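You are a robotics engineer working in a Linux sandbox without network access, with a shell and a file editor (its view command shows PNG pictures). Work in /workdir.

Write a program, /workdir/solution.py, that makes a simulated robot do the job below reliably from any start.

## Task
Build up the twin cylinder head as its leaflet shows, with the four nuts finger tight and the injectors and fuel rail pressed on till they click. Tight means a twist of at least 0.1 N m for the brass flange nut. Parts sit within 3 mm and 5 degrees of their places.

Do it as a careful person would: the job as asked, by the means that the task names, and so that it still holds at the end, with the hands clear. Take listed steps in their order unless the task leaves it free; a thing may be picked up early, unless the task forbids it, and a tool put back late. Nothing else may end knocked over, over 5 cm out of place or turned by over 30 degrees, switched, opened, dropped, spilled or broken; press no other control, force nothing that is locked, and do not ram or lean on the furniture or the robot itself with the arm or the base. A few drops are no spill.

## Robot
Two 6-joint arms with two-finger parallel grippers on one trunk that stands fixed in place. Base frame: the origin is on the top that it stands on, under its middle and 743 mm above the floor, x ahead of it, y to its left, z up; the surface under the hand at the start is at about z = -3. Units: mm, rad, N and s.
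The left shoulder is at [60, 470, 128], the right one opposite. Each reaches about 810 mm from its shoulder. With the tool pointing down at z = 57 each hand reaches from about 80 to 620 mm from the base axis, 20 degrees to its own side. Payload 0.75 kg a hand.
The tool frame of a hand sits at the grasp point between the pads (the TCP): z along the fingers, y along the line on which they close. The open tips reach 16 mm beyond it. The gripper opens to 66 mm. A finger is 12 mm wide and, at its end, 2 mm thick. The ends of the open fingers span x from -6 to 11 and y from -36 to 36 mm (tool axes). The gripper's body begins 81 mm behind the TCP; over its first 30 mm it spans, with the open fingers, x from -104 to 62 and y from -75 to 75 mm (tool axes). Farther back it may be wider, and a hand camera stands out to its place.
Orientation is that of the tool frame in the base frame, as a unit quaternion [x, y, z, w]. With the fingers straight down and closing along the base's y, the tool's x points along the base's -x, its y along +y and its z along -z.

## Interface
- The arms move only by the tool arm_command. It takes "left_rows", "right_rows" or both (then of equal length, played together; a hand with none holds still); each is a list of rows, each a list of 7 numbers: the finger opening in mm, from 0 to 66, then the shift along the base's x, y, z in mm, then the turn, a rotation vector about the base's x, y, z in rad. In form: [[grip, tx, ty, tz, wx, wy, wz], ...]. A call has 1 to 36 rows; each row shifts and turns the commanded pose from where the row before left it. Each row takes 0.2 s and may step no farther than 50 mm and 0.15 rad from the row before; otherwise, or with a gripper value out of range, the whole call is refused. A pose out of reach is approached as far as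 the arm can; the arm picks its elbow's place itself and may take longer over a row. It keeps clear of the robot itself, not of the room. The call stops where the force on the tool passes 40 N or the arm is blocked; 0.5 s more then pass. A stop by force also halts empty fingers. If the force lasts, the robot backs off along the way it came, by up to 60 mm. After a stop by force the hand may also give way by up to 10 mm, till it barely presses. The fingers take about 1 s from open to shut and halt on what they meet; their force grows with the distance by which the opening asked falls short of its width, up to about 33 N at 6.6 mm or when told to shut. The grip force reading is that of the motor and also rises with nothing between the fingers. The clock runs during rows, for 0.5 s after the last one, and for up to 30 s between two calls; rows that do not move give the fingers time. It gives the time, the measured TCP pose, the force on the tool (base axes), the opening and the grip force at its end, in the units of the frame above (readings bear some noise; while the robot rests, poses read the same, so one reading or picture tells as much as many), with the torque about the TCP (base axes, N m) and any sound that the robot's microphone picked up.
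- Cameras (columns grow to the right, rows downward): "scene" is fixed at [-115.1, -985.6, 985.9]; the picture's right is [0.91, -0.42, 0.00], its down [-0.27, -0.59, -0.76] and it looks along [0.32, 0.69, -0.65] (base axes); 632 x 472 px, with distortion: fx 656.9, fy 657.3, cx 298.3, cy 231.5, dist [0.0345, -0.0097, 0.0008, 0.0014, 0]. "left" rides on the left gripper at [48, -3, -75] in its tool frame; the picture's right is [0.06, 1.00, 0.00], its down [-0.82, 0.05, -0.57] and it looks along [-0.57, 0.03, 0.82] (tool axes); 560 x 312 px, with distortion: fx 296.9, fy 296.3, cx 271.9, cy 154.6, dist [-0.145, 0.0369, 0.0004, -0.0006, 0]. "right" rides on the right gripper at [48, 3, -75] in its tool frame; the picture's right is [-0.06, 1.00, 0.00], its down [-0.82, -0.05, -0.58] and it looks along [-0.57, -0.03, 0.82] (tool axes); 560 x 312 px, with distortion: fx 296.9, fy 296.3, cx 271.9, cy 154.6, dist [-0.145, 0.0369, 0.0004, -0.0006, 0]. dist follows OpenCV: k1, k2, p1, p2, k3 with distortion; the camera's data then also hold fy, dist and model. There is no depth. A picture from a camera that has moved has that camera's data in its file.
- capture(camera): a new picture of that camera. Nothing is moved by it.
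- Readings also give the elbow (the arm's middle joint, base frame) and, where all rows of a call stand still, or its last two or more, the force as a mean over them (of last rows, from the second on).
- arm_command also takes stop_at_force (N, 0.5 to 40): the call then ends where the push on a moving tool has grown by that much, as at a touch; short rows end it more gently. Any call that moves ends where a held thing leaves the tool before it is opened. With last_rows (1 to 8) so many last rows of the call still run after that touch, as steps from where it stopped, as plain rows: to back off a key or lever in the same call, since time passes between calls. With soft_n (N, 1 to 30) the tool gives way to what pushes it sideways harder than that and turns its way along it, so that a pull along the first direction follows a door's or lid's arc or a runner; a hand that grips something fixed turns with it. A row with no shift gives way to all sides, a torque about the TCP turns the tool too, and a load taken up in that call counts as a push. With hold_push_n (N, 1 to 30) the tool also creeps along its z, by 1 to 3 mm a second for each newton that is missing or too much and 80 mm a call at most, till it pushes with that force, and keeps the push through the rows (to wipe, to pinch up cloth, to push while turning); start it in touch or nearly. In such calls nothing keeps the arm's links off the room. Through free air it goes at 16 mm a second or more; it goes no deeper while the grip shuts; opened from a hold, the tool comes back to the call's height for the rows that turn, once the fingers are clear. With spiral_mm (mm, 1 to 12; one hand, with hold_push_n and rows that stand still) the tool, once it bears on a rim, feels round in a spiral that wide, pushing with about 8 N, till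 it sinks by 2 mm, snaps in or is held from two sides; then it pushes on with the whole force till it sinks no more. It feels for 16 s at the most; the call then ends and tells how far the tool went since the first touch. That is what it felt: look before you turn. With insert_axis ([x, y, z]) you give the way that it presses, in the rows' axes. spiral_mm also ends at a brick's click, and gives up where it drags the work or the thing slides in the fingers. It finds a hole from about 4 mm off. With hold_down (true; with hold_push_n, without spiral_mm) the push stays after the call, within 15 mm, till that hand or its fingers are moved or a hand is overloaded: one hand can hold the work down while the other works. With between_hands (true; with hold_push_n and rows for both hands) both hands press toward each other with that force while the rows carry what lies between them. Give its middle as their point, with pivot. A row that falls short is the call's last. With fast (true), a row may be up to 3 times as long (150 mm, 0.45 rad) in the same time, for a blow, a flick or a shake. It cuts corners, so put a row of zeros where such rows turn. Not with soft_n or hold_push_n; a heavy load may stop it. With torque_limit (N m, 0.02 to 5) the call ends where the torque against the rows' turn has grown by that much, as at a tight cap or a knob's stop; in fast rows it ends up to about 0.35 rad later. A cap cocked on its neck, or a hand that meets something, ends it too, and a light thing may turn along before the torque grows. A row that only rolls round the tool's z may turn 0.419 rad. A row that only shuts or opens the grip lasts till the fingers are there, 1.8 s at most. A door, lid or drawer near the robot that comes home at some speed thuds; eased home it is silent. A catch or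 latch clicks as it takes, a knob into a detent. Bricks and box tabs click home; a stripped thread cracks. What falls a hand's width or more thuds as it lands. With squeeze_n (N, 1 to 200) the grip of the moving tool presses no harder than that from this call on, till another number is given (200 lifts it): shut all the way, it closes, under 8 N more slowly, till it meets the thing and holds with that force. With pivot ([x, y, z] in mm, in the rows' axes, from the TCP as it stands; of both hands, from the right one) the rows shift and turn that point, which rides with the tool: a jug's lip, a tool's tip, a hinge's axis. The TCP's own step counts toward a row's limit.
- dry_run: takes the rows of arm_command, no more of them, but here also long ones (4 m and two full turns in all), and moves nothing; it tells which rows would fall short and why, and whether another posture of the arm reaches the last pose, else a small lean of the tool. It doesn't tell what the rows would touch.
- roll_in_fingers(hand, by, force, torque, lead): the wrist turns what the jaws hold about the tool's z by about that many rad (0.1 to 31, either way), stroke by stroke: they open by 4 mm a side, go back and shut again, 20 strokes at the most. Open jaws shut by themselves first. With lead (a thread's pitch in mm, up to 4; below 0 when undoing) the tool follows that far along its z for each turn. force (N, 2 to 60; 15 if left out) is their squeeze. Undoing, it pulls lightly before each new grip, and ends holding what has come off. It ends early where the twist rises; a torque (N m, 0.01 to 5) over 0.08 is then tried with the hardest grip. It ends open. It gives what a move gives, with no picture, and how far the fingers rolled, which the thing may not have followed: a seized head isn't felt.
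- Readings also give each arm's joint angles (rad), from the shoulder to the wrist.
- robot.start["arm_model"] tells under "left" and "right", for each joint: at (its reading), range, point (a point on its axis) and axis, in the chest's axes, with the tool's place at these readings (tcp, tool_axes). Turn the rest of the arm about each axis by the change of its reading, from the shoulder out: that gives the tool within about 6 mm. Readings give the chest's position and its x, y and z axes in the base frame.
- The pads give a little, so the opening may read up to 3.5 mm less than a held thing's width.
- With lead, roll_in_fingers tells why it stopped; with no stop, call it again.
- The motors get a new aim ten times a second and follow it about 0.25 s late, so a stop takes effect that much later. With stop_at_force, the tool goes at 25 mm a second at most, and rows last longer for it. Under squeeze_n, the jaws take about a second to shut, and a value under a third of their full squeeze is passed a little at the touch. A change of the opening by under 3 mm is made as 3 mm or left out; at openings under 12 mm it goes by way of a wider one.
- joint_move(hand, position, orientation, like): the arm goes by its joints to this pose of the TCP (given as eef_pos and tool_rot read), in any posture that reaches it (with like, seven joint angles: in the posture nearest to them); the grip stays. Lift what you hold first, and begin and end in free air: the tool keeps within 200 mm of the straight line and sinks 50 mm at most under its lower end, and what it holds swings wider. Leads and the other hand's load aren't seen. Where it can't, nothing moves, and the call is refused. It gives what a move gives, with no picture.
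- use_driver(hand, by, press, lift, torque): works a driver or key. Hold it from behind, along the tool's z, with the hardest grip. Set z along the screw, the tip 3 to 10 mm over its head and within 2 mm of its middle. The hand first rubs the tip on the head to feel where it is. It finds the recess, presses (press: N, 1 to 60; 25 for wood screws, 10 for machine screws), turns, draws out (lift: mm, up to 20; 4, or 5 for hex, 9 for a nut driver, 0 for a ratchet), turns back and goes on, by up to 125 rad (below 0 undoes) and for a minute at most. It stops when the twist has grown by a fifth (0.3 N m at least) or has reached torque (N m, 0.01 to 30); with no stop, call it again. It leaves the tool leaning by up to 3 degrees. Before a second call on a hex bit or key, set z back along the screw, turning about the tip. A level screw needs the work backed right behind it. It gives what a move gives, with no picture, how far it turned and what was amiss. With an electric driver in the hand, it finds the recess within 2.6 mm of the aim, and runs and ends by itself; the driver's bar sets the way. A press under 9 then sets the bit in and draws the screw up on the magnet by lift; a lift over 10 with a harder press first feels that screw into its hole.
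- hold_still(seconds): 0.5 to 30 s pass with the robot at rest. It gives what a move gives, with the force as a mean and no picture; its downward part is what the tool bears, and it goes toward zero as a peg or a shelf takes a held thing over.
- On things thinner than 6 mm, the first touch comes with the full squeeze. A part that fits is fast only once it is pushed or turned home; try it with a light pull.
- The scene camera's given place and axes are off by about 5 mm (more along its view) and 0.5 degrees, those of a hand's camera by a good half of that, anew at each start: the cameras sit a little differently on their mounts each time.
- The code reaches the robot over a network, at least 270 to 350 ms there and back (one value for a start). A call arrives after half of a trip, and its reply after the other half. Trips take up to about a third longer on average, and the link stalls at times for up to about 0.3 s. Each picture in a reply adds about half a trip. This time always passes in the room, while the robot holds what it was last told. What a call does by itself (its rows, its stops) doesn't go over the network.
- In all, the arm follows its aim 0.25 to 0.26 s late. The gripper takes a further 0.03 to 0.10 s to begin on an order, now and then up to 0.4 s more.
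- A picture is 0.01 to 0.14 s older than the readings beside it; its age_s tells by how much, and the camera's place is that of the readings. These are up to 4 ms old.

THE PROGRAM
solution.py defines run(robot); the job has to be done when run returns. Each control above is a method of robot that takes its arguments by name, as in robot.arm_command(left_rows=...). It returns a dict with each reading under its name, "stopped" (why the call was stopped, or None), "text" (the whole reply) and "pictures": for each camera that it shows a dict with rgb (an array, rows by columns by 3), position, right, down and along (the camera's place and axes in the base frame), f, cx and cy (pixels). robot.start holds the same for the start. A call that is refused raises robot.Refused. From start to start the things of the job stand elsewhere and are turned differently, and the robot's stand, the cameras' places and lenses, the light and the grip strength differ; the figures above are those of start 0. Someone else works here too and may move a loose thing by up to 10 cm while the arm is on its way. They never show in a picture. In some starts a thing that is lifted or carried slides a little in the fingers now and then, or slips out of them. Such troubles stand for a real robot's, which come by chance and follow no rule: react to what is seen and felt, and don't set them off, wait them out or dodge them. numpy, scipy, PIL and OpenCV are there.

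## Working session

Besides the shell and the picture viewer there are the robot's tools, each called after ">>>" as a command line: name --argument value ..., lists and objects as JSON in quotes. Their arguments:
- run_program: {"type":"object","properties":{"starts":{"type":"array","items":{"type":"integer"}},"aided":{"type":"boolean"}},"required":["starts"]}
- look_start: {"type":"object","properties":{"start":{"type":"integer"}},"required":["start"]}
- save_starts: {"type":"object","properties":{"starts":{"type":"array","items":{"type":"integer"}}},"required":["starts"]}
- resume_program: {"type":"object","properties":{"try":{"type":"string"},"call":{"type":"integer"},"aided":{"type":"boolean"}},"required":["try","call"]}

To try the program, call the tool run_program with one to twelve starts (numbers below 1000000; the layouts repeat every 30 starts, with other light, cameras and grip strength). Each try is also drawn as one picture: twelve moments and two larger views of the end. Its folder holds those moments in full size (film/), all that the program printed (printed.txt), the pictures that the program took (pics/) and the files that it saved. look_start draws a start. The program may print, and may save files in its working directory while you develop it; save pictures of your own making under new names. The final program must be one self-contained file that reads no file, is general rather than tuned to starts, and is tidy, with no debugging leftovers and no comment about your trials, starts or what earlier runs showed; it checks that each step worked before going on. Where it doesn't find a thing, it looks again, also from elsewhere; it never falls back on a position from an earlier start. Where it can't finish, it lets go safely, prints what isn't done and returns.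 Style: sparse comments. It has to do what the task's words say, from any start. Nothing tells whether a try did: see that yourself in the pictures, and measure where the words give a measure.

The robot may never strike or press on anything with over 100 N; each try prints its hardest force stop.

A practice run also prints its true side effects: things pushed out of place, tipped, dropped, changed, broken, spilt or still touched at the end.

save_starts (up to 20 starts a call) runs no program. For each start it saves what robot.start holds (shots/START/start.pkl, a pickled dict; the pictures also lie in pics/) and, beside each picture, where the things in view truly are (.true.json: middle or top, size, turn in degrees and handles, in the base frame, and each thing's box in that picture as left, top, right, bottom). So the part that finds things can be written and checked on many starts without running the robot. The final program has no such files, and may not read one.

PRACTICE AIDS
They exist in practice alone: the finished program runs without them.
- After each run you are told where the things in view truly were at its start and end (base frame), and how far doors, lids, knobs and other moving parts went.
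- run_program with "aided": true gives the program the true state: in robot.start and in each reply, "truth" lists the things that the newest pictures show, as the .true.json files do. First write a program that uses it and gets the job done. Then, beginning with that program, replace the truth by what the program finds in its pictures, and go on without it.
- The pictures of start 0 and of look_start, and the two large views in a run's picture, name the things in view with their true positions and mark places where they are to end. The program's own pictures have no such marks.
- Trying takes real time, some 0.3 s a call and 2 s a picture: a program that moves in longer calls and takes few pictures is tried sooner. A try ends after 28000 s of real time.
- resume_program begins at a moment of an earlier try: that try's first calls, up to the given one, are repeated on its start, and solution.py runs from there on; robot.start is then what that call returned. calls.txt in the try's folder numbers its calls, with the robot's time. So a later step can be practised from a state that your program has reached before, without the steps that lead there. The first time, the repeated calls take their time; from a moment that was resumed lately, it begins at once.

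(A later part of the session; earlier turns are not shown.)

```bash
cd /workdir && sed -n 1,520p src/h_job.py
```

```text
# ---------------------------------------------------------------- the job

# Heading, reach and lean of the looks over the bench; roll, lean and sway of the looks at the head.
LOOKOUTS = [(1.2, 560, .55), (0.8, 570, .6), (0.35, 570, .6), (-0.1, 560, .55), (-0.3, 400, .55), (0.25, 400, .55),
            (0.8, 400, .55), (1.33, 400, .55), (1.45, 290, .4), (0.65, 290, .4), (-0.15, 290, .4)]
HEAD_VIEWS = [(2.5, .6, 0), (1.4, .3, -.3), (1.4, .7, .3), (0, .5, 0), (0, -.1, .3), (0, .1, -.3), (-1.4, .2, .2),
              (-1.4, .7, -.2)]
NUDGES = np.vstack([np.zeros((2, 3)), ring(1.3, 4)])
NEAR = 22.0
STROKE, PITCH, FINGER_TIGHT = 5 * np.pi / 3, 1.25, 0.2
CLICK_FORCES = (10, 15, 19, 23, 26, 29, 32)


class Job:
    def __init__(self, robot):
        self.robot = robot
        self.arms = [Arm(robot, hand) for hand in SIDE]
        self.arm = self.arms[1]  # the one at work; the other is parked
        self.head = Head()
        self.kinds, self.parts, self.phantoms = [], [], []
        self.survey = self.room = None
        self.failures = []  # the moves that went wrong at the present seat
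        self.held = self.sag = None  # in the tool's frame: the part in hand, and where down was when it was taken

    # -------- getting about

    def park(self):
        self.travel(self.arm.posture(self.arm.around(0.2, 280, 330), 0, 0.2), OPEN)

    def use(self, arm):
        if arm is not self.arm:
            self.park()
            self.arm = arm

    def travel(self, goal, grip=None, part=None):
        """Swing to a pose by the shortest way that keeps clear of things."""
        arm, kin = self.arm, self.arm.kin
        q = kin.solve(goal)
        path = arm.swing([q])
        if self.room:
            load = finger_points(max(arm.gap, grip or 0))[::5]
            if part:
                load = np.vstack([load, apply(self.held, part.kind.shape.corners[::7])])
            ways = [arm.swing([kin.raised(arm.q, height, reach), kin.raised(q, height, reach), q], 0.7 if part else 1)
                    for height, reach in itertools.product((0, 130, 180, 230, 300), (600, 420))]
            poses = [np.array([kin.read_pose(q + kin.error[kin.joint_rows]) for q in way]) for way in ways]
            path = ways[np.argmin([len(way) + self.room.way_cost(way[1:-2], load) for way in poses])]
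        arm.follow(path, grip)

    # -------- finding things

    def view_head(self):
        arm, pictures = self.arm, []
        for roll, lean, sway in HEAD_VIEWS:
            for extra in np.arange(0, 0.8, 0.1):
                posture = arm.posture(self.head.at(-10)[:3, 3], roll, lean + extra, sway)
                views = [arm.view(posture, distance, 0.42) for distance in range(170, 400, 10)]
                view = next((view for view in views if view[2, 3] > 190), None)
                if view is not None and arm.kin.strain(view) < np.inf and abs(arm.kin.solve(view)[5] - roll) < 1.5:
                    self.travel(view)
                    pictures.append(arm.look())
                    if self.head.observe(pictures[-1], search=True):
                        self.head.adjust()
                    break
        return pictures

    def explore(self):
        """Look over the bench with both hands, calibrate the arms on the head and find the parts."""
        head, seen = self.head, []
        for arm, lookouts in zip(self.arms, (LOOKOUTS, LOOKOUTS[::-1])):
            self.use(arm)
            pictures = [Picture(self.robot.start["pictures"][arm.hand], arm.kin)]
            for heading, reach, lean in lookouts:
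                self.travel(arm.posture(arm.around(heading, reach, 330), 2.85, lean))
                pictures.append(arm.look())
            spots = grid(np.arange(100, 520, 15), np.arange(-500, 320, 15), [0])
            arm.kin.mat = np.median(np.vstack([sample(p.smooth, p.project(spots))[p.sees(spots)] for p in pictures]), 0)
            head.tips[arm.kin] = pictures[0], finger_tips(pictures)
            for heading, reach, roll in itertools.product((0.9, 1.2), (520, 430), (2.0, 0.0)):
                if any([head.observe(picture, search=True) for picture in pictures]):
                    break
                self.travel(arm.posture(arm.around(heading, reach, 290), roll, 0.45))
                pictures.append(arm.look())
            if head.state is None:
                raise Setback("the cylinder head wasn't found")
            head.adjust(4)
            self.travel(arm.posture(arm.around(1.0, 400, 330), 2.85, 0.3))
            pictures += self.view_head()
            self.travel(arm.posture(arm.around(1.0, 400, 330), -1, 0.3))
            seen += pictures
            head.recheck(seen)
        self.survey = Survey(head, seen)
        self.kinds = [kind(head.size) for kind in (Tappet, Camshaft, Cap, Nut, Injector, Rail)]
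        for kind in self.kinds:
            self.adopt(kind, self.survey.find(kind, kind.rests[:kind.usual_rests]), kind.enough)
        self.map_room()

    def map_room(self):
        self.room = Room(self.survey, self.parts, [arm.kin.shoulder for arm in self.arms])

    def missing(self, kind):
        return len(kind.seats) - sum(part.kind is kind for part in self.parts)

    def adopt(self, kind, found, enough):
        """Take the best finds that aren't known parts for the missing ones."""
        def belief(find):
            middle = apply(find[1], kind.shape.middle)
            taken = self.room.taken(apply(find[1], kind.shape.faces[:, :3])) if self.room else 0
            return find[0] * (1 - 0.6 * taken) * 0.75 ** sum(norm(middle - phantom) < 12 for phantom in self.phantoms)

        for find in sorted(found, key=belief, reverse=True):
            new = Part(kind, find[1])
            if self.missing(kind) and belief(find) > enough and all(norm(new.middle - p.middle) > 15 for p in self.parts):
                self.parts.append(new)

    def seek(self, kind, near):
        """Look for missing parts from where the spot is best seen, then from everywhere else."""
        spots = np.r_[near[:2], self.head.bench] + np.vstack([ring(radius, 8) for radius in (20, 60, 100)])
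        lookouts, wanted = [p for p in self.survey.pictures if p.tool[2, 3] > 250], np.ones(len(spots))
        pictures = []
        self.room.update(self.parts)
        for count, enough in (3, kind.enough), (5, kind.enough), (len(lookouts) - 8, 0.5 * kind.enough):
            batch = []
            for _ in range(count):
                batch.append(max(lookouts, key=lambda p: wanted @ p.sees(spots)))
                lookouts.remove(batch[-1])
                wanted *= 1 - 0.6 * batch[-1].sees(spots)
            for arm in sorted(self.arms, key=lambda arm: arm is not self.arm):
                for lookout in (p for p in self.survey.pictures if p in batch and p.kin is arm.kin):
                    self.use(arm)
                    self.travel(lookout.tool, OPEN)
                    pictures.append(arm.look())
            self.adopt(kind, Survey(self.head, pictures).find(kind, kind.rests[:kind.plain_rests]), enough)
            if not self.missing(kind):
                return

    def lose(self, part):
        self.parts.remove(part)
        raise Setback("it wasn't where it should be")

    def spot(self, part, reach):
        """Measure a lying part from where the hand is."""
        kind, middle = part.kind, shift(*part.middle)
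        round_ = kind.symmetry > 6 and abs(part.pose[2, 2]) > 0.9
        yaws = [0] if round_ else np.array(both(0, 3, 6) if reach > 8 else both(0, 1.5)) / kind.shape.radius
        poses = [middle @ turn(2, yaw) @ inv(middle) @ part.pose for yaw in yaws]
        picture = self.arm.look()
        score, pose = locate(kind, picture, poses, reach)
        if score < kind.enough * (0.75 if reach > 8 else 0.4):
            self.phantoms.append(part.middle)
            self.lose(part)
        part.pose = kind.polish(picture, pose)

    # -------- picking up and putting down

    def feel(self, part):
        """See how the part sits in the fingers by now."""
        if self.arm.gap < 6:
            raise Slip("it slipped out of the fingers")
        picture = self.arm.look()
        part.pose = locate_held(part.kind.shape, picture, picture.tool @ self.held, self.sag)
        self.held = inv(picture.tool) @ part.pose

    def grasp(self, part, tool, grip):
        arm = self.arm
        arm.set_grip(0)
        if not -4 < arm.gap - grip.width < 2.5:
            arm.set_grip(grip.width + 2 * PLAY)
            raise Setback("the fingers didn't close on it squarely")
        # The fingers bring it into line between them; along them it stays as it lay.
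        held = shift(*(inv(arm.pose) @ tool)[:3, 3] * [1, 0, 1]) @ inv(grip.pose)
        picture = arm.look()
        part.pose = part.kind.polish(picture, locate_gripped(part.kind.shape, picture, picture.tool @ held))
        self.held, self.sag = inv(picture.tool) @ part.pose, -picture.tool[2, :3]
        arm.bear(part.kind.weight)

    def pick(self, part, move):
        """Take the part up; False if it lies so much otherwise than thought that the move needs planning again."""
        arm, width = self.arm, move.grip.width
        planned = move.source @ move.grip.pose
        hand = inv(part.pose) @ planned
        self.travel(planned @ shift(z=-HOVER), width + 30)
        self.spot(part, 16)
        change = between(planned, part.pose @ hand)
        if norm(change[:3]) > 5 or norm(change[3:]) > 0.15:
            return False
        arm.glide(part.pose @ hand @ shift(z=-NEAR), grip=width + 2 * PLAY)
        self.spot(part, 4)
        tool = part.pose @ hand
        arm.settle(tool @ shift(z=-NEAR), 1.5, 3)
        for short in 1.5, 0, -1:
            arm.glide(tool @ shift(z=-short), 8, free=False)
            if norm(between(arm.pose, tool)[:3]) < 5:
                break
        else:
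            raise Setback("the fingers didn't get round it")
        arm.settle(tool, 0.8)
        self.grasp(part, tool, move.grip)
        lifted = shift(z=30) @ arm.pose
        for _ in range(4):
            arm.glide(lifted, 8)
            if arm.pose[2, 3] > lifted[2, 3] - 8:
                return True
        raise Setback("it couldn't be lifted")

    def bring(self, part, move, target, rise):
        """Carry the part to over a target and see that it still sits well in the fingers."""
        part.clicks = sum(arm.clicks for arm in self.arms)
        if part.kind.weight:
            self.feel(part)
        self.travel(shift(z=rise + 25) @ target @ inv(self.held), part=part)
        self.feel(part)
        slide = between(np.eye(4), self.held @ move.grip.pose)
        if norm(slide[:3]) > 12 or norm(slide[3:]) > 0.4:
            raise Setback("it slid too far in the fingers")

    def sink(self, part, target, rise):
        """Press the part down from rise over a target, a little at a time; False where it catches."""
        arm, middle = self.arm, part.kind.shape.middle
        height, stalls = rise + 1, 0
        while stalls < 2:
            base = target @ inv(self.held) if height > rise - 4 else shift(z=-height) @ arm.pose
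            arm.glide(shift(z=max(height - 7, -1 - 2 * stalls)) @ base, 3, free=False)
            if apply(arm.pose @ self.held - target, middle)[2] < 3:
                self.feel(part)
            last, height = height, apply(arm.pose @ self.held - target, middle)[2]
            if height < 3:
                return True
            stalls += height > last - 1.5
        if isinstance(part.kind, Rail):
            # Its cups bind on the injectors unless it is free to find its own way.
            arm.set_grip(arm.gap + 5)
            arm.glide(target @ inv(self.held), 3, free=False)
            if apply(arm.pose @ self.held - target, middle)[2] < 4.5:
                return True
            arm.set_grip(0)
        return False

    def lower(self, part, move):
        """Set the part into its place on the head; where it catches, try again a little beside."""
        arm, rise = self.arm, part.kind.entry - part.kind.release
        self.bring(part, move, move.target, rise)
        for nudge in NUDGES:
            goal = shift(*nudge) @ move.target @ inv(self.held)
            arm.glide(shift(z=rise + 5) @ goal, 10)
            arm.settle(shift(z=rise + 4) @ goal, 0.5, 2)
            if self.sink(part, shift(*nudge) @ move.target, rise):
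                part.pose = move.target
                return
            arm.glide(shift(z=rise + 6) @ goal, 6, free=False)
            self.feel(part)
        raise Setback("it wouldn't go into its place")

    def let_go(self, play):
        arm = self.arm
        self.held = None
        if arm.payload:
            arm.bear(0)
            arm.relax()
        arm.set_grip(arm.gap + 2 * play + 1.5)
        arm.glide(arm.pose @ shift(z=-NEAR), 8)
        arm.glide(arm.pose @ shift(z=NEAR - HOVER), grip=arm.grip + 16)

    def put_down(self, part, target):
        self.arm.glide(shift(z=4) @ target @ inv(self.held), 10)
        self.arm.glide(target @ inv(self.held), 2, free=False)
        part.pose = target
        self.let_go(part.kind.play)

    def hover(self, tools, grip):
        """Go to over whichever of these tool poses an arm reaches best, and return that one."""
        tools = np.array(tools)
        costs = np.array([arm.kin.strain(tools) + (arm is not self.arm) for arm in self.arms])
        a, t = np.unravel_index(costs.argmin(), costs.shape)
        self.use(self.arms[a])
        self.travel(tools[t] @ shift(z=-40), grip)
        return tools[t]

    def inspect(self, part, seat, leniency=1):
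        """See that a part which was let go over its seat sits in it."""
        kind, middle = part.kind, shift(*part.kind.shape.middle)
        twin = min(seat @ kind.twins, key=lambda twin: norm(between(twin, part.pose)[3:]))
        score, part.pose = locate_seated(kind, self.arm.look(), twin)
        miss, part.seat = between(twin @ middle, part.pose @ middle), None
        if score < 0.6 * kind.enough:
            self.lose(part)
        if norm(miss[:3]) > 4.5 or norm(miss[3:5 if kind.symmetry > 2 else 6]) > kind.askew * leniency:
            raise Setback("it doesn't sit right")
        part.seat = seat

    # -------- clicking home

    def clicked(self, part):
        return sum(arm.clicks for arm in self.arms) > part.clicks

    def press_till_click(self, part):
        for force in CLICK_FORCES:
            if self.clicked(part) or self.arm.press(-force * EZ):
                break
        self.arm.relax()

    def fingertips_on(self, kind, seat):
        """Poses of the shut hand on the top of a seated part."""
        top = seat @ shift(z=kind.shape.corners[:, 2].max() + kind.release)
        return [top @ turn(2, yaw) @ DOWN @ shift(-TIP_X, 0, -TIP_Z) for yaw in both(QUARTER)]

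    def click_home(self, part):
        if not self.clicked(part):
            tool = self.hover(self.fingertips_on(part.kind, part.seat), 0)
            arm = self.arm
            arm.glide(shift(z=7) @ tool)
            arm.settle(shift(z=6) @ tool, 1, 2)
            arm.glide(shift(z=-3) @ tool, 3, free=False)
            self.press_till_click(part)
            arm.glide(arm.pose @ shift(z=-NEAR), 8, free=False)
            arm.glide(arm.pose @ shift(z=NEAR - HOVER), grip=45)
            self.inspect(part, part.seat)
        if not self.clicked(part):
            raise Setback("it didn't click")

    # -------- nuts

    def over_stud(self, seat, arm):
        """Poses of a nut on the tip of its stud with the wrist wound back, upright or leaned a little for reach."""
        point = seat[:3, 3] + self.head.size * Nut.entry * EZ
        return [arm.posture(point, -arm.kin.side * STROKE / 2, lean) @ DOWN for lean in (0, 0.025, 0.05, 0.075)]

    def stud_top(self, kind, seat):
        tops = np.array(self.over_stud(seat, self.arm))
        return tops[np.argmin(self.arm.kin.strain(shift(z=6) @ tops @ kind.grips[0].pose) + np.arange(len(tops)))]

    def start_nut(self, part, move, seat):
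        """Set the nut on its stud and turn it till a light pull shows that the thread has taken."""
        arm, top = self.arm, self.stud_top(part.kind, seat)
        self.bring(part, move, top, 0)
        for nudge in NUDGES:
            goal = top @ DOWN
            goal[:3, 3] += nudge - goal[:3, :3] @ self.held[:3, 3]
            arm.glide(shift(z=5) @ goal, 10)
            arm.settle(shift(z=4) @ goal, 0.5, 2)
            arm.glide(shift(z=-2) @ goal, 2, free=False)
            if not arm.twist(STROKE, 1.0, torque_limit=FINGER_TIGHT):
                low = arm.pose[2, 3]
                for _ in range(2):
                    arm.press(5 * EZ)
                if arm.pose[2, 3] < low + 2:
                    arm.relax()
                    part.seat, self.held = seat, None
                    return
                arm.glide(shift(z=8) @ arm.pose)
            arm.twist(arm.kin.side * (arm.kin.solve(goal)[5] - arm.aim[5]))
            self.feel(part)
        raise Setback("the thread didn't take")

    def sight_nut(self, part):
        """See how far down its stud the nut is, and how it is turned."""
        kind = part.kind
        poses = [part.seat @ shift(z=z) @ turn(2, yaw)
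                 for z in np.arange(0, kind.entry + 1, 2) for yaw in np.arange(6) * np.pi / 18]
        score, part.pose = locate(kind, self.arm.look(), poses, 1.5, (0.6, 0.6, 1.5, 0.01, 0.01, 0.1))
        if score < kind.enough:
            self.lose(part)

    def run_down(self, part):
        """Turn a started nut, stroke by stroke, till it is finger tight twice over."""
        arm, grip, top, tight = self.arm, part.kind.grips[0], self.stud_top(part.kind, part.seat), 0
        for _ in range(16):
            arm.set_grip(grip.width + 2 * PLAY)
            if tight:
                arm.glide(shift(z=14) @ arm.pose)
            arm.twist(-STROKE / 2 - arm.kin.side * arm.q[5])
            self.sight_nut(part)
            yaw = (between(top, part.pose)[5] + 0.8) % (np.pi / 3) - 0.8
            # Spinning needs the nut on the wrist's axis; tightening needs it in the middle of the pads.
            tool = top @ turn(2, yaw)
            tool[:3, 3] = part.pose[:3, 3]
            tool = tool @ grip.pose @ shift(-TIP_X * tight)
            if arm.pose[2, 3] > tool[2, 3] + 8:
                arm.glide(shift(z=11) @ tool)
                arm.glide(shift(z=1) @ tool, 6, free=False)
            arm.settle(tool, 0.8, 1.0)
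            arm.set_grip(0)
            try:
                angle = 1.5 if tight else STROKE / 2 - arm.kin.side * arm.q[5]
                feed = PITCH * self.head.size * angle / (2 * np.pi)
                tight = tight + 1 if arm.twist(angle, feed, 0.1 if tight else 0.41, torque_limit=FINGER_TIGHT) else 0
            except Slip:
                tight = 1
            if tight == 2 and part.pose[2, 3] < part.seat[2, 3] + 3:
                return self.let_go(part.kind.play)
            tight = min(tight, 1)
        if part.pose[2, 3] > top[2, 3] - 2:
            part.seat = None
        raise Setback("it didn't come tight")

    # -------- step by step

    def choose(self, kind, seat):
        """The loose part that is best brought to a seat, and its next move."""
        goals, perches = [shift(z=kind.release) @ seat], []
        if isinstance(kind, Nut):
            goals = [top for arm in self.arms for top in self.over_stud(seat, arm)]
        if isinstance(kind, Injector):
            perches = [goals[0] @ turn(2, yaw) for yaw in np.arange(1, 24) * np.pi / 12]
        options = []
        for part in self.parts:
            if part.kind is kind and part.seat is None:
                self.room.update([other for other in self.parts if other is not part])
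                move = self.room.plan(self.arms, part, goals, perches, self.failures)
                at_seat = norm(part.middle - apply(seat, kind.shape.middle)) < 30
                options.append((move.cost + (move.arm is not self.arm) - 1000 * at_seat, len(options), part, move))
        if not options or min(options)[0] == np.inf:
            raise Setback("it is out of reach" if options else "it wasn't found")
        return min(options)[2:]

    def carry(self, part, move, seat):
        """Make one move with a part: to its seat, or to where it can be gripped anew."""
        self.room.update(self.parts)
        self.use(move.arm)
        if not self.pick(part, move):
            return
        self.room.update([other for other in self.parts if other is not part])
        if norm(move.target[:2, 3] - seat[:2, 3]) > 1:
            self.bring(part, move, move.target, 0)
            self.put_down(part, move.target)
        elif isinstance(part.kind, Nut):
            self.start_nut(part, move, seat)
        else:
            self.lower(part, move)
            if isinstance(part.kind, Injector) and move.seats:
                self.press_till_click(part)
            self.let_go(part.kind.play)
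            if move.seats:
                self.inspect(part, seat, 1 + len(self.failures) // 3)

    def fasten(self, part):
        self.room.update(self.parts)
        if isinstance(part.kind, Nut):
            self.run_down(part)
        if isinstance(part.kind, (Injector, Rail)):
            self.click_home(part)
        part.done = True

    def recover(self, part, move, seat, slipped):
        """Put back what is still in hand, get clear, and see whether what fell has gone into its seat."""
        arm = self.arm
        arm.relax()
        if self.held is None:
            return self.let_go(part.kind.play)
        if not slipped:
            arm.glide(shift(z=25) @ arm.pose, 8, free=False)
            self.travel(shift(z=30) @ move.source @ inv(self.held), part=part)
            return self.put_down(part, move.source)
        part.pose = arm.pose @ self.held
        self.let_go(part.kind.play)
        if norm(part.pose[:2, 3] - seat[:2, 3]) < 15:
            self.hover(self.fingertips_on(part.kind, seat), 45)
            part.seat = seat
            if not isinstance(part.kind, Nut):
                self.inspect(part, seat)
        elif norm(part.pose[:3, 3] - move.source[:3, 3]) < 50:
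            part.pose = move.source
        else:
            self.parts.remove(part)

    def install(self, kind, seat):
        """Fill one seat, starting over after a setback."""
        near, troubles, self.failures = seat[:3, 3], ["it kept moving"], []
        for _ in range(30):
            part, move = next((part for part in self.parts if np.array_equal(part.seat, seat)), None), None
            try:
                if not part:
                    if self.missing(kind):
                        self.seek(kind, near)
                    part, move = self.choose(kind, seat)
                    self.carry(part, move, seat)
                if part.seat is not None:
                    return self.fasten(part)
            except Setback as setback:
                near, slipped = self.arm.pose[:3, 3], isinstance(setback, Slip)
                troubles.append(setback)
                if move and not slipped:
                    self.failures.append(move)
                for _ in range(3 if part else 0):
                    try:
                        self.recover(part, move, seat, slipped)
                    except Setback as further:
                        slipped = isinstance(further, Slip)
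                    if self.held is None:
                        break
                if len(troubles) > 8 or self.held is not None:
                    break
        raise Setback(f"{kind.name}: {troubles[-1]}")

    def build(self):
        self.explore()
        for kind in self.kinds:
            # The seats farthest from where the parts lie come first, so that no hand reaches over a fitted one.
            side = sum(part.middle[1] for part in self.parts if part.kind is kind)
            for seat in sorted(kind.seats, key=lambda seat: side * seat[1, 3]):
                self.install(kind, self.head.pose @ seat)

    def retire(self):
        """Set down whatever is still in hand, and get out of the way."""
        arm, height = self.arm, np.inf
        if self.held is not None:
            arm.relax()
            while arm.pose[2, 3] < height - 4:
                height = arm.pose[2, 3]
                arm.glide(shift(z=-10) @ arm.pose, 3, free=False)
            self.let_go(PLAY)
        self.park()

    def undone(self):
        counts = [(kind, sum(part.kind is kind and part.done for part in self.parts)) for kind in self.kinds]
        return [f"{len(kind.seats) - done} x {kind.name}" for kind, done in counts if done < len(kind.seats)]


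def run(robot):
    job = Job(robot)
```

```bash
cd /workdir && sed -n 520,540p src/h_job.py; cat src/e_parts.py; cat src/c_arm.py
```

```text
    job = Job(robot)
    try:
        job.build()
        print("The cylinder head is built up.")
    except (Setback, robot.Refused) as trouble:
        print(f"Stopped ({trouble}). Not fitted: {', '.join(job.undone()) or 'all parts'}.")
    with contextlib.suppress(Setback, robot.Refused):
        job.retire()
# ---------------------------------------------------------------- the parts

Grip = collections.namedtuple("Grip", "pose width cost seats")
QUARTER = np.pi / 2
CAM_HEIGHT, STUD_TOP, STUD_X, PEDESTAL_Y = 28.7, 55.0, 23.1, 94.0
PORT_X, PORT_Y, PORT_Z = MARKS[-1]
BORES = (-58.9, -21.0, 21.0, 58.9)


def rod(radius, start, end, sides=24):
    return apply(turn(1, QUARTER), lathe((radius, start), (radius, end), sides=sides))


def both(*values):
    return sorted({sign * value for value in values for sign in (1, -1)})


def block(x, y, z, chamfer):
    """Corners of a box with these half sizes and all its edges chamfered."""
    return np.vstack([grid(*[both(half) for half in np.array([x, y, z]) - chamfer * (1 - way)]) for way in np.eye(3)])


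def head_shape(size):
    solids = [grid(both(49.4), both(111), [-67, 0]), grid([-95.4, -49], both(69), [-67, PORT_Z]),
              grid([-103, 69], both(133), [-DECK_HEIGHT, -67])]
    for y in both(PEDESTAL_Y):
        solids.append(grid(both(31), [y - 8.3, y + 8.3], [0, CAM_HEIGHT]))
        solids += [lathe((4, CAM_HEIGHT), (4, STUD_TOP), sides=8) + [x, y, 0] for x in both(STUD_X)]
    return Shape(size, [(solid, STEEL) for solid in solids], spacing=8)


def cradle_shape(size):
    vees = [grid([x - 6, x + 6], both(24), [0, 44]) for x in both(PEDESTAL_Y)]
    return Shape(size, [(solid, STEEL) for solid in [grid(both(117), both(31), [0, 3])] + vees], spacing=8)


class Kind:
    """What a sort of part looks like, how it may lie, how it is held and where it goes."""
    name, tone, symmetry, long_axis = "", STEEL, 1, 0
    enough = 0.3  # likeness from which a fit is believed
    surround = 8.0  # width of the band round it that lacks its tone
    usual_rests, plain_rests, bench_rests = 1, 3, 3  # how many of its rests are common, told apart from afar, and used
    lying = (4, 4, 1, 0.007, 0.007, 0.1)  # how far a guess of its pose may be off: along, across, up, and about these
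    entry = release = 0.0  # heights over its seat at which it meets the head, and is let go
    weight = 0.0
    play = 3.0  # how far each finger opens to let it go
    askew = 0.12  # turn from its seat, as measured, at which it is set in anew

    def __init__(self, size):
        self.size = size
        self.entry, self.release, self.weight = size * self.entry, size * self.release, size ** 3 * self.weight
        self.twins = np.array([turn(2, 2 * np.pi * i / self.symmetry) for i in range(self.symmetry)])
        self.shape, self.seats, self.rests, self.grips = None, [], [], []

    def freedom(self, pose, spread=None):
        way = pose[:3, self.long_axis]
        return leeway(spread or self.lying, turn(2, np.arctan2(way[1], way[0]))[:3, :3])

    def polish(self, picture, pose):
        """Improve a fitted pose by what is peculiar to the sort."""
        return pose

    def add_rest(self, turned, gap=0.0):
        middle, low = apply(turned, self.shape.middle), apply(turned, self.shape.corners)[:, 2].min()
        self.rests.append(shift(-middle[0], -middle[1], gap * self.size - low) @ turned)

    def add_seat(self, x, y, z, yaw=0.0):
        self.seats.append(shift(*(self.size * np.array([x, y, z]))) @ turn(2, yaw))

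    def add_grips(self, point, width, depth, leans, yaw=0.0, sway=0.0, cost=0.0, seats=False, offset=TIP_X):
        """Grips with the fingertips reaching depth beyond a point, leaned about the line on which they close."""
        base = shift(*(self.size * np.array(point))) @ turn(2, yaw) @ turn(0, sway)
        for lean, flip in itertools.product(leans, (0, np.pi)):
            pose = base @ turn(1, lean) @ DOWN @ turn(2, flip) @ shift(-offset, 0, depth - TIP_Z)
            self.grips.append(Grip(pose, width * self.size, cost, seats))


class Tappet(Kind):
    name, symmetry, enough, entry, release = "tappet", 24, 0.4, 16.0, 5.5
    plain_rests, lying = 2, (4, 4, 1, 0.007, 0.007, 0.02)

    def __init__(self, size):
        super().__init__(size)
        self.shape = Shape(size, [(lathe((15.85, 0), (15.85, 25.5)), STEEL)], [(shift(z=26), 12.7)], 2.5)
        for tilt in 0, QUARTER, np.pi:
            self.add_rest(turn(1, tilt))
        for y in BORES:
            self.add_seat(0, y, -16)
        self.add_grips((0, 0, 18), 31.7, 5, (0, 0.2, 0.4, 0.6), seats=True)
        self.add_grips((0, 0, 14), 31.7, 5, QUARTER * np.array([0.5, 1, 1.5, 2]))


class Camshaft(Kind):
    name, surround, entry, release = "camshaft", 0.0, 16.0, -1.0
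    usual_rests, bench_rests, weight, play, askew = 2, 1, 5.0, 8.0, 0.07
    lying = (4, 4, 3, 0.2, 0.03, 0.05)

    def __init__(self, size):
        super().__init__(size)
        solids = [(rod(10.45, -125, 116.3), DARK), (rod(31.5, -140.2, -124.6), DARK),
                  (rod(15.8, -108.7, -104.4), STEEL), (rod(12.5, -104.4, -84.2), STEEL),
                  (rod(15.8, -84.2, -80.2), STEEL), (rod(12.5, 85, 108.1), STEEL)]
        for x, nose in zip(BORES, (-0.89, 0.89, -1.51, 1.51)):
            lobe = np.vstack([rod(15.75, x - 6.85, x + 6.85), rod(6.45, x - 6.85, x + 6.85) + 17 * EZ])
            solids.append((apply(turn(0, nose), lobe), STEEL))
        self.shape = Shape(size, solids, spacing=4)
        self.add_rest(turn(1, 0.078))
        self.add_rest(np.eye(4), 8)
        self.add_seat(0, 0, CAM_HEIGHT, -QUARTER)
        # Pinched lengthwise across its first two lobes it hangs in balance; held round one lobe, it may droop.
        self.add_grips((-40, 0, 0), 51.6, 0.3 - 10.45 * size, both(0, 0.15, 0.3, 0.45, 0.6, 0.75), QUARTER, seats=True)
        for (x, side), sway in itertools.product(zip(BORES, (-1, 1)), (0.38, 0.62)):
            self.add_grips((x, 0, 0), 32, 8, both(0, 0.25, 0.5), sway=side * sway, cost=10 * size ** 8, seats=True)

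    def polish(self, picture, pose):
        def on_nose(points):
            return abs(norm(points[:, 1:]) / self.size - 21) < 4.5

        rolls = np.linspace(-0.4, 0.4, 41)
        merits = np.array([crispness(self.shape, picture, pose @ turn(0, roll), on_nose) for roll in rolls])
        return pose @ turn(0, np.average(rolls, weights=np.exp(60 * merits - 12 * rolls ** 2)))


class Cap(Kind):
    name, symmetry, enough, entry, release = "cap", 2, 0.45, STUD_TOP - CAM_HEIGHT, 10.0

    def __init__(self, size):
        super().__init__(size)
        end = lathe((8.95, 0), (8.95, 18.7))
        self.shape = Shape(size, [(np.vstack([end + 23 * EX, end - 23 * EX]), STEEL)],
                           [(shift(x, 0, 18.7), 4.55) for x in both(STUD_X)], 2.5)
        for tilt in 0, QUARTER, np.pi:
            self.add_rest(turn(0, tilt))
        for y in both(PEDESTAL_Y):
            self.add_seat(0, y, CAM_HEIGHT)
        for sway in both(0, 0.15, 0.3):
            self.add_grips((0, 0, 14), 17.9, 6, (0, 0.2, 0.4), sway=sway, cost=12 * abs(sway), seats=abs(sway) < 0.2)
            self.add_grips((0, 0, 14), 17.9, 6, (0.6, 0.8), sway=sway, cost=4 * abs(sway))


class Nut(Kind):
    name, tone, symmetry, enough, entry, release = "nut", BRASS, 6, 0.24, 7.6, 7.6

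    def __init__(self, size):
        super().__init__(size)
        solids = [(lathe((8.45, 0), (8.45, 1.2)), BRASS), (lathe((7.3, 1.2), (7.3, 12.7), sides=6), BRASS)]
        self.shape = Shape(size, solids, [(shift(z=12.7), 4.45), (DOWN, 4.45)], 1.2)
        for tilt in 0, 1.77, np.pi:
            self.add_rest(turn(0, tilt))
        for y, x in itertools.product(both(PEDESTAL_Y), both(STUD_X)):
            self.add_seat(x, y, CAM_HEIGHT + 18.7)
        self.add_grips((0, 0, 9), 12.7, 4.5, [0], seats=True, offset=0)
        self.add_grips((0, 0, 9), 12.7, 3, (0.3, 0.55, 0.785))


class Injector(Kind):
    name, tone, long_axis, enough, entry, release = "injector", GREEN, 2, 0.22, 16.0, 2.0
    usual_rests, lying = 2, (4, 4, 1.5, 0.015, 0.015, 0.1)

    def __init__(self, size):
        super().__init__(size)
        seals = [(lathe((6.75, z - 0.9), (6.75, z + 0.9)), DARK) for z in (7, 60.9)]
        self.shape = Shape(size, [(lathe((9.7, 15.8), (10.6, 17.2), (10.6, 44.3), (8.05, 52)), GREEN),
                                  (lathe((5.15, 0), (6.6, 2), (6.6, 64.3), (5.15, 66.3)), STEEL),
                                  (grid([5, 19], both(5.45), [35.9, 47.7]), DARK)] + seals, spacing=2.5)
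        for roll in both(QUARTER):
            self.add_rest(turn(1, QUARTER) @ turn(2, roll))
        for y in both(PORT_Y):
            self.add_seat(PORT_X, y, PORT_Z - 16, np.pi)
        self.add_grips((4.2, 0, 41.5), 29.6, 6, both(0, 0.25), QUARTER, seats=True)
        for skew in both(0, 0.15, 0.3):
            self.add_grips((4.2, 0, 41.5), 29.6, 6, both(0.8, 0.95, 1.15, 1.35, QUARTER, 1.9, 2.2), QUARTER + skew,
                           cost=3 * abs(skew))
            self.add_grips((0, 0, 23), 21.2, 5.5, both(1.35, QUARTER, 1.9, 2.2), QUARTER + skew, cost=1)
            self.add_grips((0, 0, 58), 13.2, 5, both(0.95, 1.25, QUARTER), QUARTER + skew, cost=5)


class Rail(Kind):
    name, tone, symmetry, entry, release = "fuel rail", RED, 2, 12.0, 2.0

    def __init__(self, size):
        super().__init__(size)
        cups = [(lathe((11, -19.8), (11, -7)) + x * EX, RED) for x in both(PORT_Y)]
        self.shape = Shape(size, [(block(61.8, 9, 8.1, 2.6), RED), (rod(6.5, -70.2, 70.2, 6), BRASS)] + cups,
                           [(shift(x, 0, -19.8) @ DOWN, 7.3) for x in both(PORT_Y)], 3.5)
        for tilt in 1.69, 0, np.pi:
            self.add_rest(turn(0, tilt))
        self.add_seat(PORT_X, 0, 22.5, QUARTER)
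        for sway in both(0, 0.12, 0.24, 0.36):
            cost = 8 * abs(sway)
            self.add_grips((0, 0, 0), 16, 4.5, both(0, 0.25, 0.5, 0.7), sway=sway - QUARTER, cost=cost, seats=not sway)
            self.add_grips((0, 0, 0), 18, 5, (0, 0.3, 0.6), sway=sway, cost=cost, seats=not sway)


# ---------------------------------------------------------------- moving an arm

JOINT_STIFFNESS = np.array([43, 265, 227, 10, 37, 10]) * 1e3  # N mm per rad
JOINT_SAG = np.array([0, 25, 4, 10, 4, 0]) * 1e-3
PAYLOAD_SAG = np.array([0, 3.4, 1.7, 0, 1.5, 0]) * 1e-3  # per N
ENCODER_STEP = 1.53e-3


class Setback(Exception):
    """A step didn't work."""


class Slip(Setback):
    """What was held has left the fingers."""


class Arm:
    def __init__(self, robot, hand):
        self.robot, self.hand = robot, hand
        start = robot.start
        tool = shift(*start[hand + "_eef_pos"])
        tool[:3, :3] = Rotation.from_quat(start[hand + "_tool_rot"]).as_matrix()
        self.kin = Kinematics(hand, start["chest position"], inv(tool) @ camera_pose(start["pictures"][hand]))
        self.clicks = 0
        self.note(start)
        self.aim = self.q.copy()  # where the joints would rest without friction
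        self.grip, self.payload = OPEN, 0.0

    def note(self, reply):
        self.q = np.delete(reply[self.hand + "_joint angles"], 2)
        self.gap = reply[self.hand + "_finger_gap"]
        self.clicks += str(reply.get("heard")).count("snap")
        return reply

    @property
    def pose(self):
        return self.kin.true_pose(self.q)

    def friction(self, q):
        """How far each joint trails its aim."""
        return np.array([1.4, 7.5 + (10.5 + 1.25 * self.payload) * self.kin.loads(q)[1], 7, 1.3, 3, 1.3]) * 1e-3

    def sag(self, q):
        return (JOINT_SAG + self.payload * PAYLOAD_SAG) * self.kin.loads(q)

    def bear(self, payload):
        self.aim += (payload - self.payload) * PAYLOAD_SAG * self.kin.loads(self.aim)
        self.payload = payload

    def command(self, aim):
        return self.kin.read_pose(aim - self.sag(aim))

    def send(self, aims, grip=None, **options):
        """Play these aims of the motors, one a row."""
        self.grip = self.grip if grip is None else float(np.clip(grip, 0, OPEN))
        rows, last = [], self.command(self.aim)
        for aim in aims:
            pose = self.command(aim)
            step = between(last, pose)
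            pieces = int(max(norm(step[:3]) / 49, norm(step[3:]) / 0.148)) + 1
            rows += [[self.grip, *(step / pieces).tolist()]] * pieces
            last = pose
        return self.play(rows, aims[-1], **options)

    def play(self, rows, aim, **options):
        """Run rows that end at this aim; tells why they were stopped, if so."""
        for i in range(0, len(rows), 36):
            reply = self.note(self.robot.arm_command(**{self.hand + "_rows": rows[i:i + 36]}, **options))
            stopped = reply["stopped"] or next((key for key in reply if "out of reach" in key), None)
            if stopped:
                self.aim = self.q + 0.35 * self.sag(self.q)
                if "left the tool" in stopped:
                    raise Slip("it slipped out of the fingers")
                return stopped
        self.aim = aim.copy()

    def follow(self, path, grip=None, free=True, **options):
        """Go through these joint readings, leading each joint by its friction."""
        aims, at, way = [], self.q.copy(), np.zeros(6)
        turned = self.q.copy()
        for q in path:
            moves = np.abs(q - at) > 0.6 * ENCODER_STEP
            turned = np.where(moves & (np.sign(q - at) != way), at, turned)
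            way = np.where(moves, np.sign(q - at), way)
            if not aims and len(path) > 1:
                aims.append(np.where(way, at + way * self.friction(at), self.aim))
            at = np.where(moves | (np.sign(q - at) == way), q, at)
            aims.append(np.where(way, at + way * self.friction(q), self.aim))
        stopped = self.send(aims, grip, **options)
        if free and stopped:
            raise Setback("the arm was blocked")
        if free:
            slid = way * (self.q - turned) > 1.5 * ENCODER_STEP
            slid |= way * (self.aim - self.q) > self.friction(self.q)
            surprise = slid * (self.q + way * self.friction(self.q) - self.aim)
            self.aim += surprise * (0.55 if norm(self.kin.jacobian(self.q)[:3] @ surprise) < 2.5 else 0.9)

    def glide(self, goal, stride=15.0, grip=None, free=True):
        """Go to a true pose along a straight line."""
        start = self.pose
        step = between(start, goal)
        count = int(max(norm(step[:3]), 200 * norm(step[3:])) / stride) + 1
        path = [self.kin.solve(moved(start, step * (i + 1) / count)) for i in range(count)]
        if np.abs(np.diff([self.q] + path, axis=0)).max() > 1:
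            raise Setback("the wrist is at its limit")
        self.follow(path + path[-1:], grip, free)

    def swing(self, stops, pace=1.0):
        """Joint readings along even turns of all joints from stop to stop."""
        path = []
        for start, goal in zip([self.q] + stops, stops):
            poses = [self.kin.read_pose(q) for q in np.linspace(start, goal, 5)]
            steps = np.array([between(a, b) for a, b in zip(poses, poses[1:])])
            rows = 4 * max(norm(steps[:, :3]).max() / 44, norm(steps[:, 3:]).max() / 0.14) / pace
            if rows > 0.05:
                count = int(rows) + 1
                path += [start + share / count * (goal - start) for share in np.r_[np.arange(count) + 0.5, count]]
        return path + stops[-1:]

    def settle(self, goal, within=0.6, level=1.0):
        """Creep up to a true pose in free air."""
        q = self.kin.solve(goal)
        for attempt in range(5):
            miss = between(self.pose, goal) / (1 + 0.12 * attempt)
            if norm(miss[:2]) < within and abs(miss[2]) < level and norm(miss[3:]) < 0.015:
                break
            self.follow([q])

    def press(self, force):
        """Bear on what the tool touches with this force; tells why it was stopped, if so."""
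        strain = self.kin.jacobian(self.q)[:3].T @ force / JOINT_STIFFNESS
        goal = self.q + strain + np.clip(strain / 0.002, -1, 1) * self.friction(self.q)
        return self.send(list(np.linspace(self.aim, goal, 4)[1:]) + [goal] * 2)

    def relax(self):
        self.send([self.q])

    def twist(self, angle, feed=0.0, stride=0.41, **options):
        """Roll about the tool's axis while sinking by feed; tells why it was stopped, if so."""
        count = int(abs(angle) / stride) + 1
        sink = np.linalg.solve(self.kin.jacobian(self.q), [0, 0, -feed, 0, 0, 0])
        row = [self.grip, 0.0, 0.0, -feed / count, *(self.command(self.aim)[:3, 2] * angle / count).tolist()]
        return self.play([row] * count, self.aim + sink + np.eye(6)[5] * self.kin.side * angle, **options)

    def set_grip(self, grip):
        self.send([self.aim], grip)

    def look(self):
        return Picture(self.robot.capture(camera=self.hand)["pictures"][self.hand], self.kin, self.gap)

    def posture(self, point, roll=0.0, lean=0.0, sway=0.0):
        """Tool pointing down at a point, leaned away from the shoulder and sideways, and rolled."""
        way = point[:2] - self.kin.shoulder[:2]
        return (shift(*point) @ turn(2, np.arctan2(way[1], way[0])) @ turn(1, -lean) @ turn(0, sway) @ DOWN
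                @ turn(2, self.kin.side * roll))

    def around(self, heading, reach, z):
        """A point by its place round the shoulder; headings count toward the other arm."""
        return np.r_[self.kin.shoulder[:2] + reach * np.array([np.cos(heading), self.kin.side * np.sin(heading)]), z]

    def view(self, posture, distance, slant=0.36):
        """Draw a posture back till its point lies in the clear part of the hand's picture."""
        return posture @ shift(*-(self.kin.mount[:3, 3] + distance * np.array([-np.sin(slant), 0, np.cos(slant)])))
```

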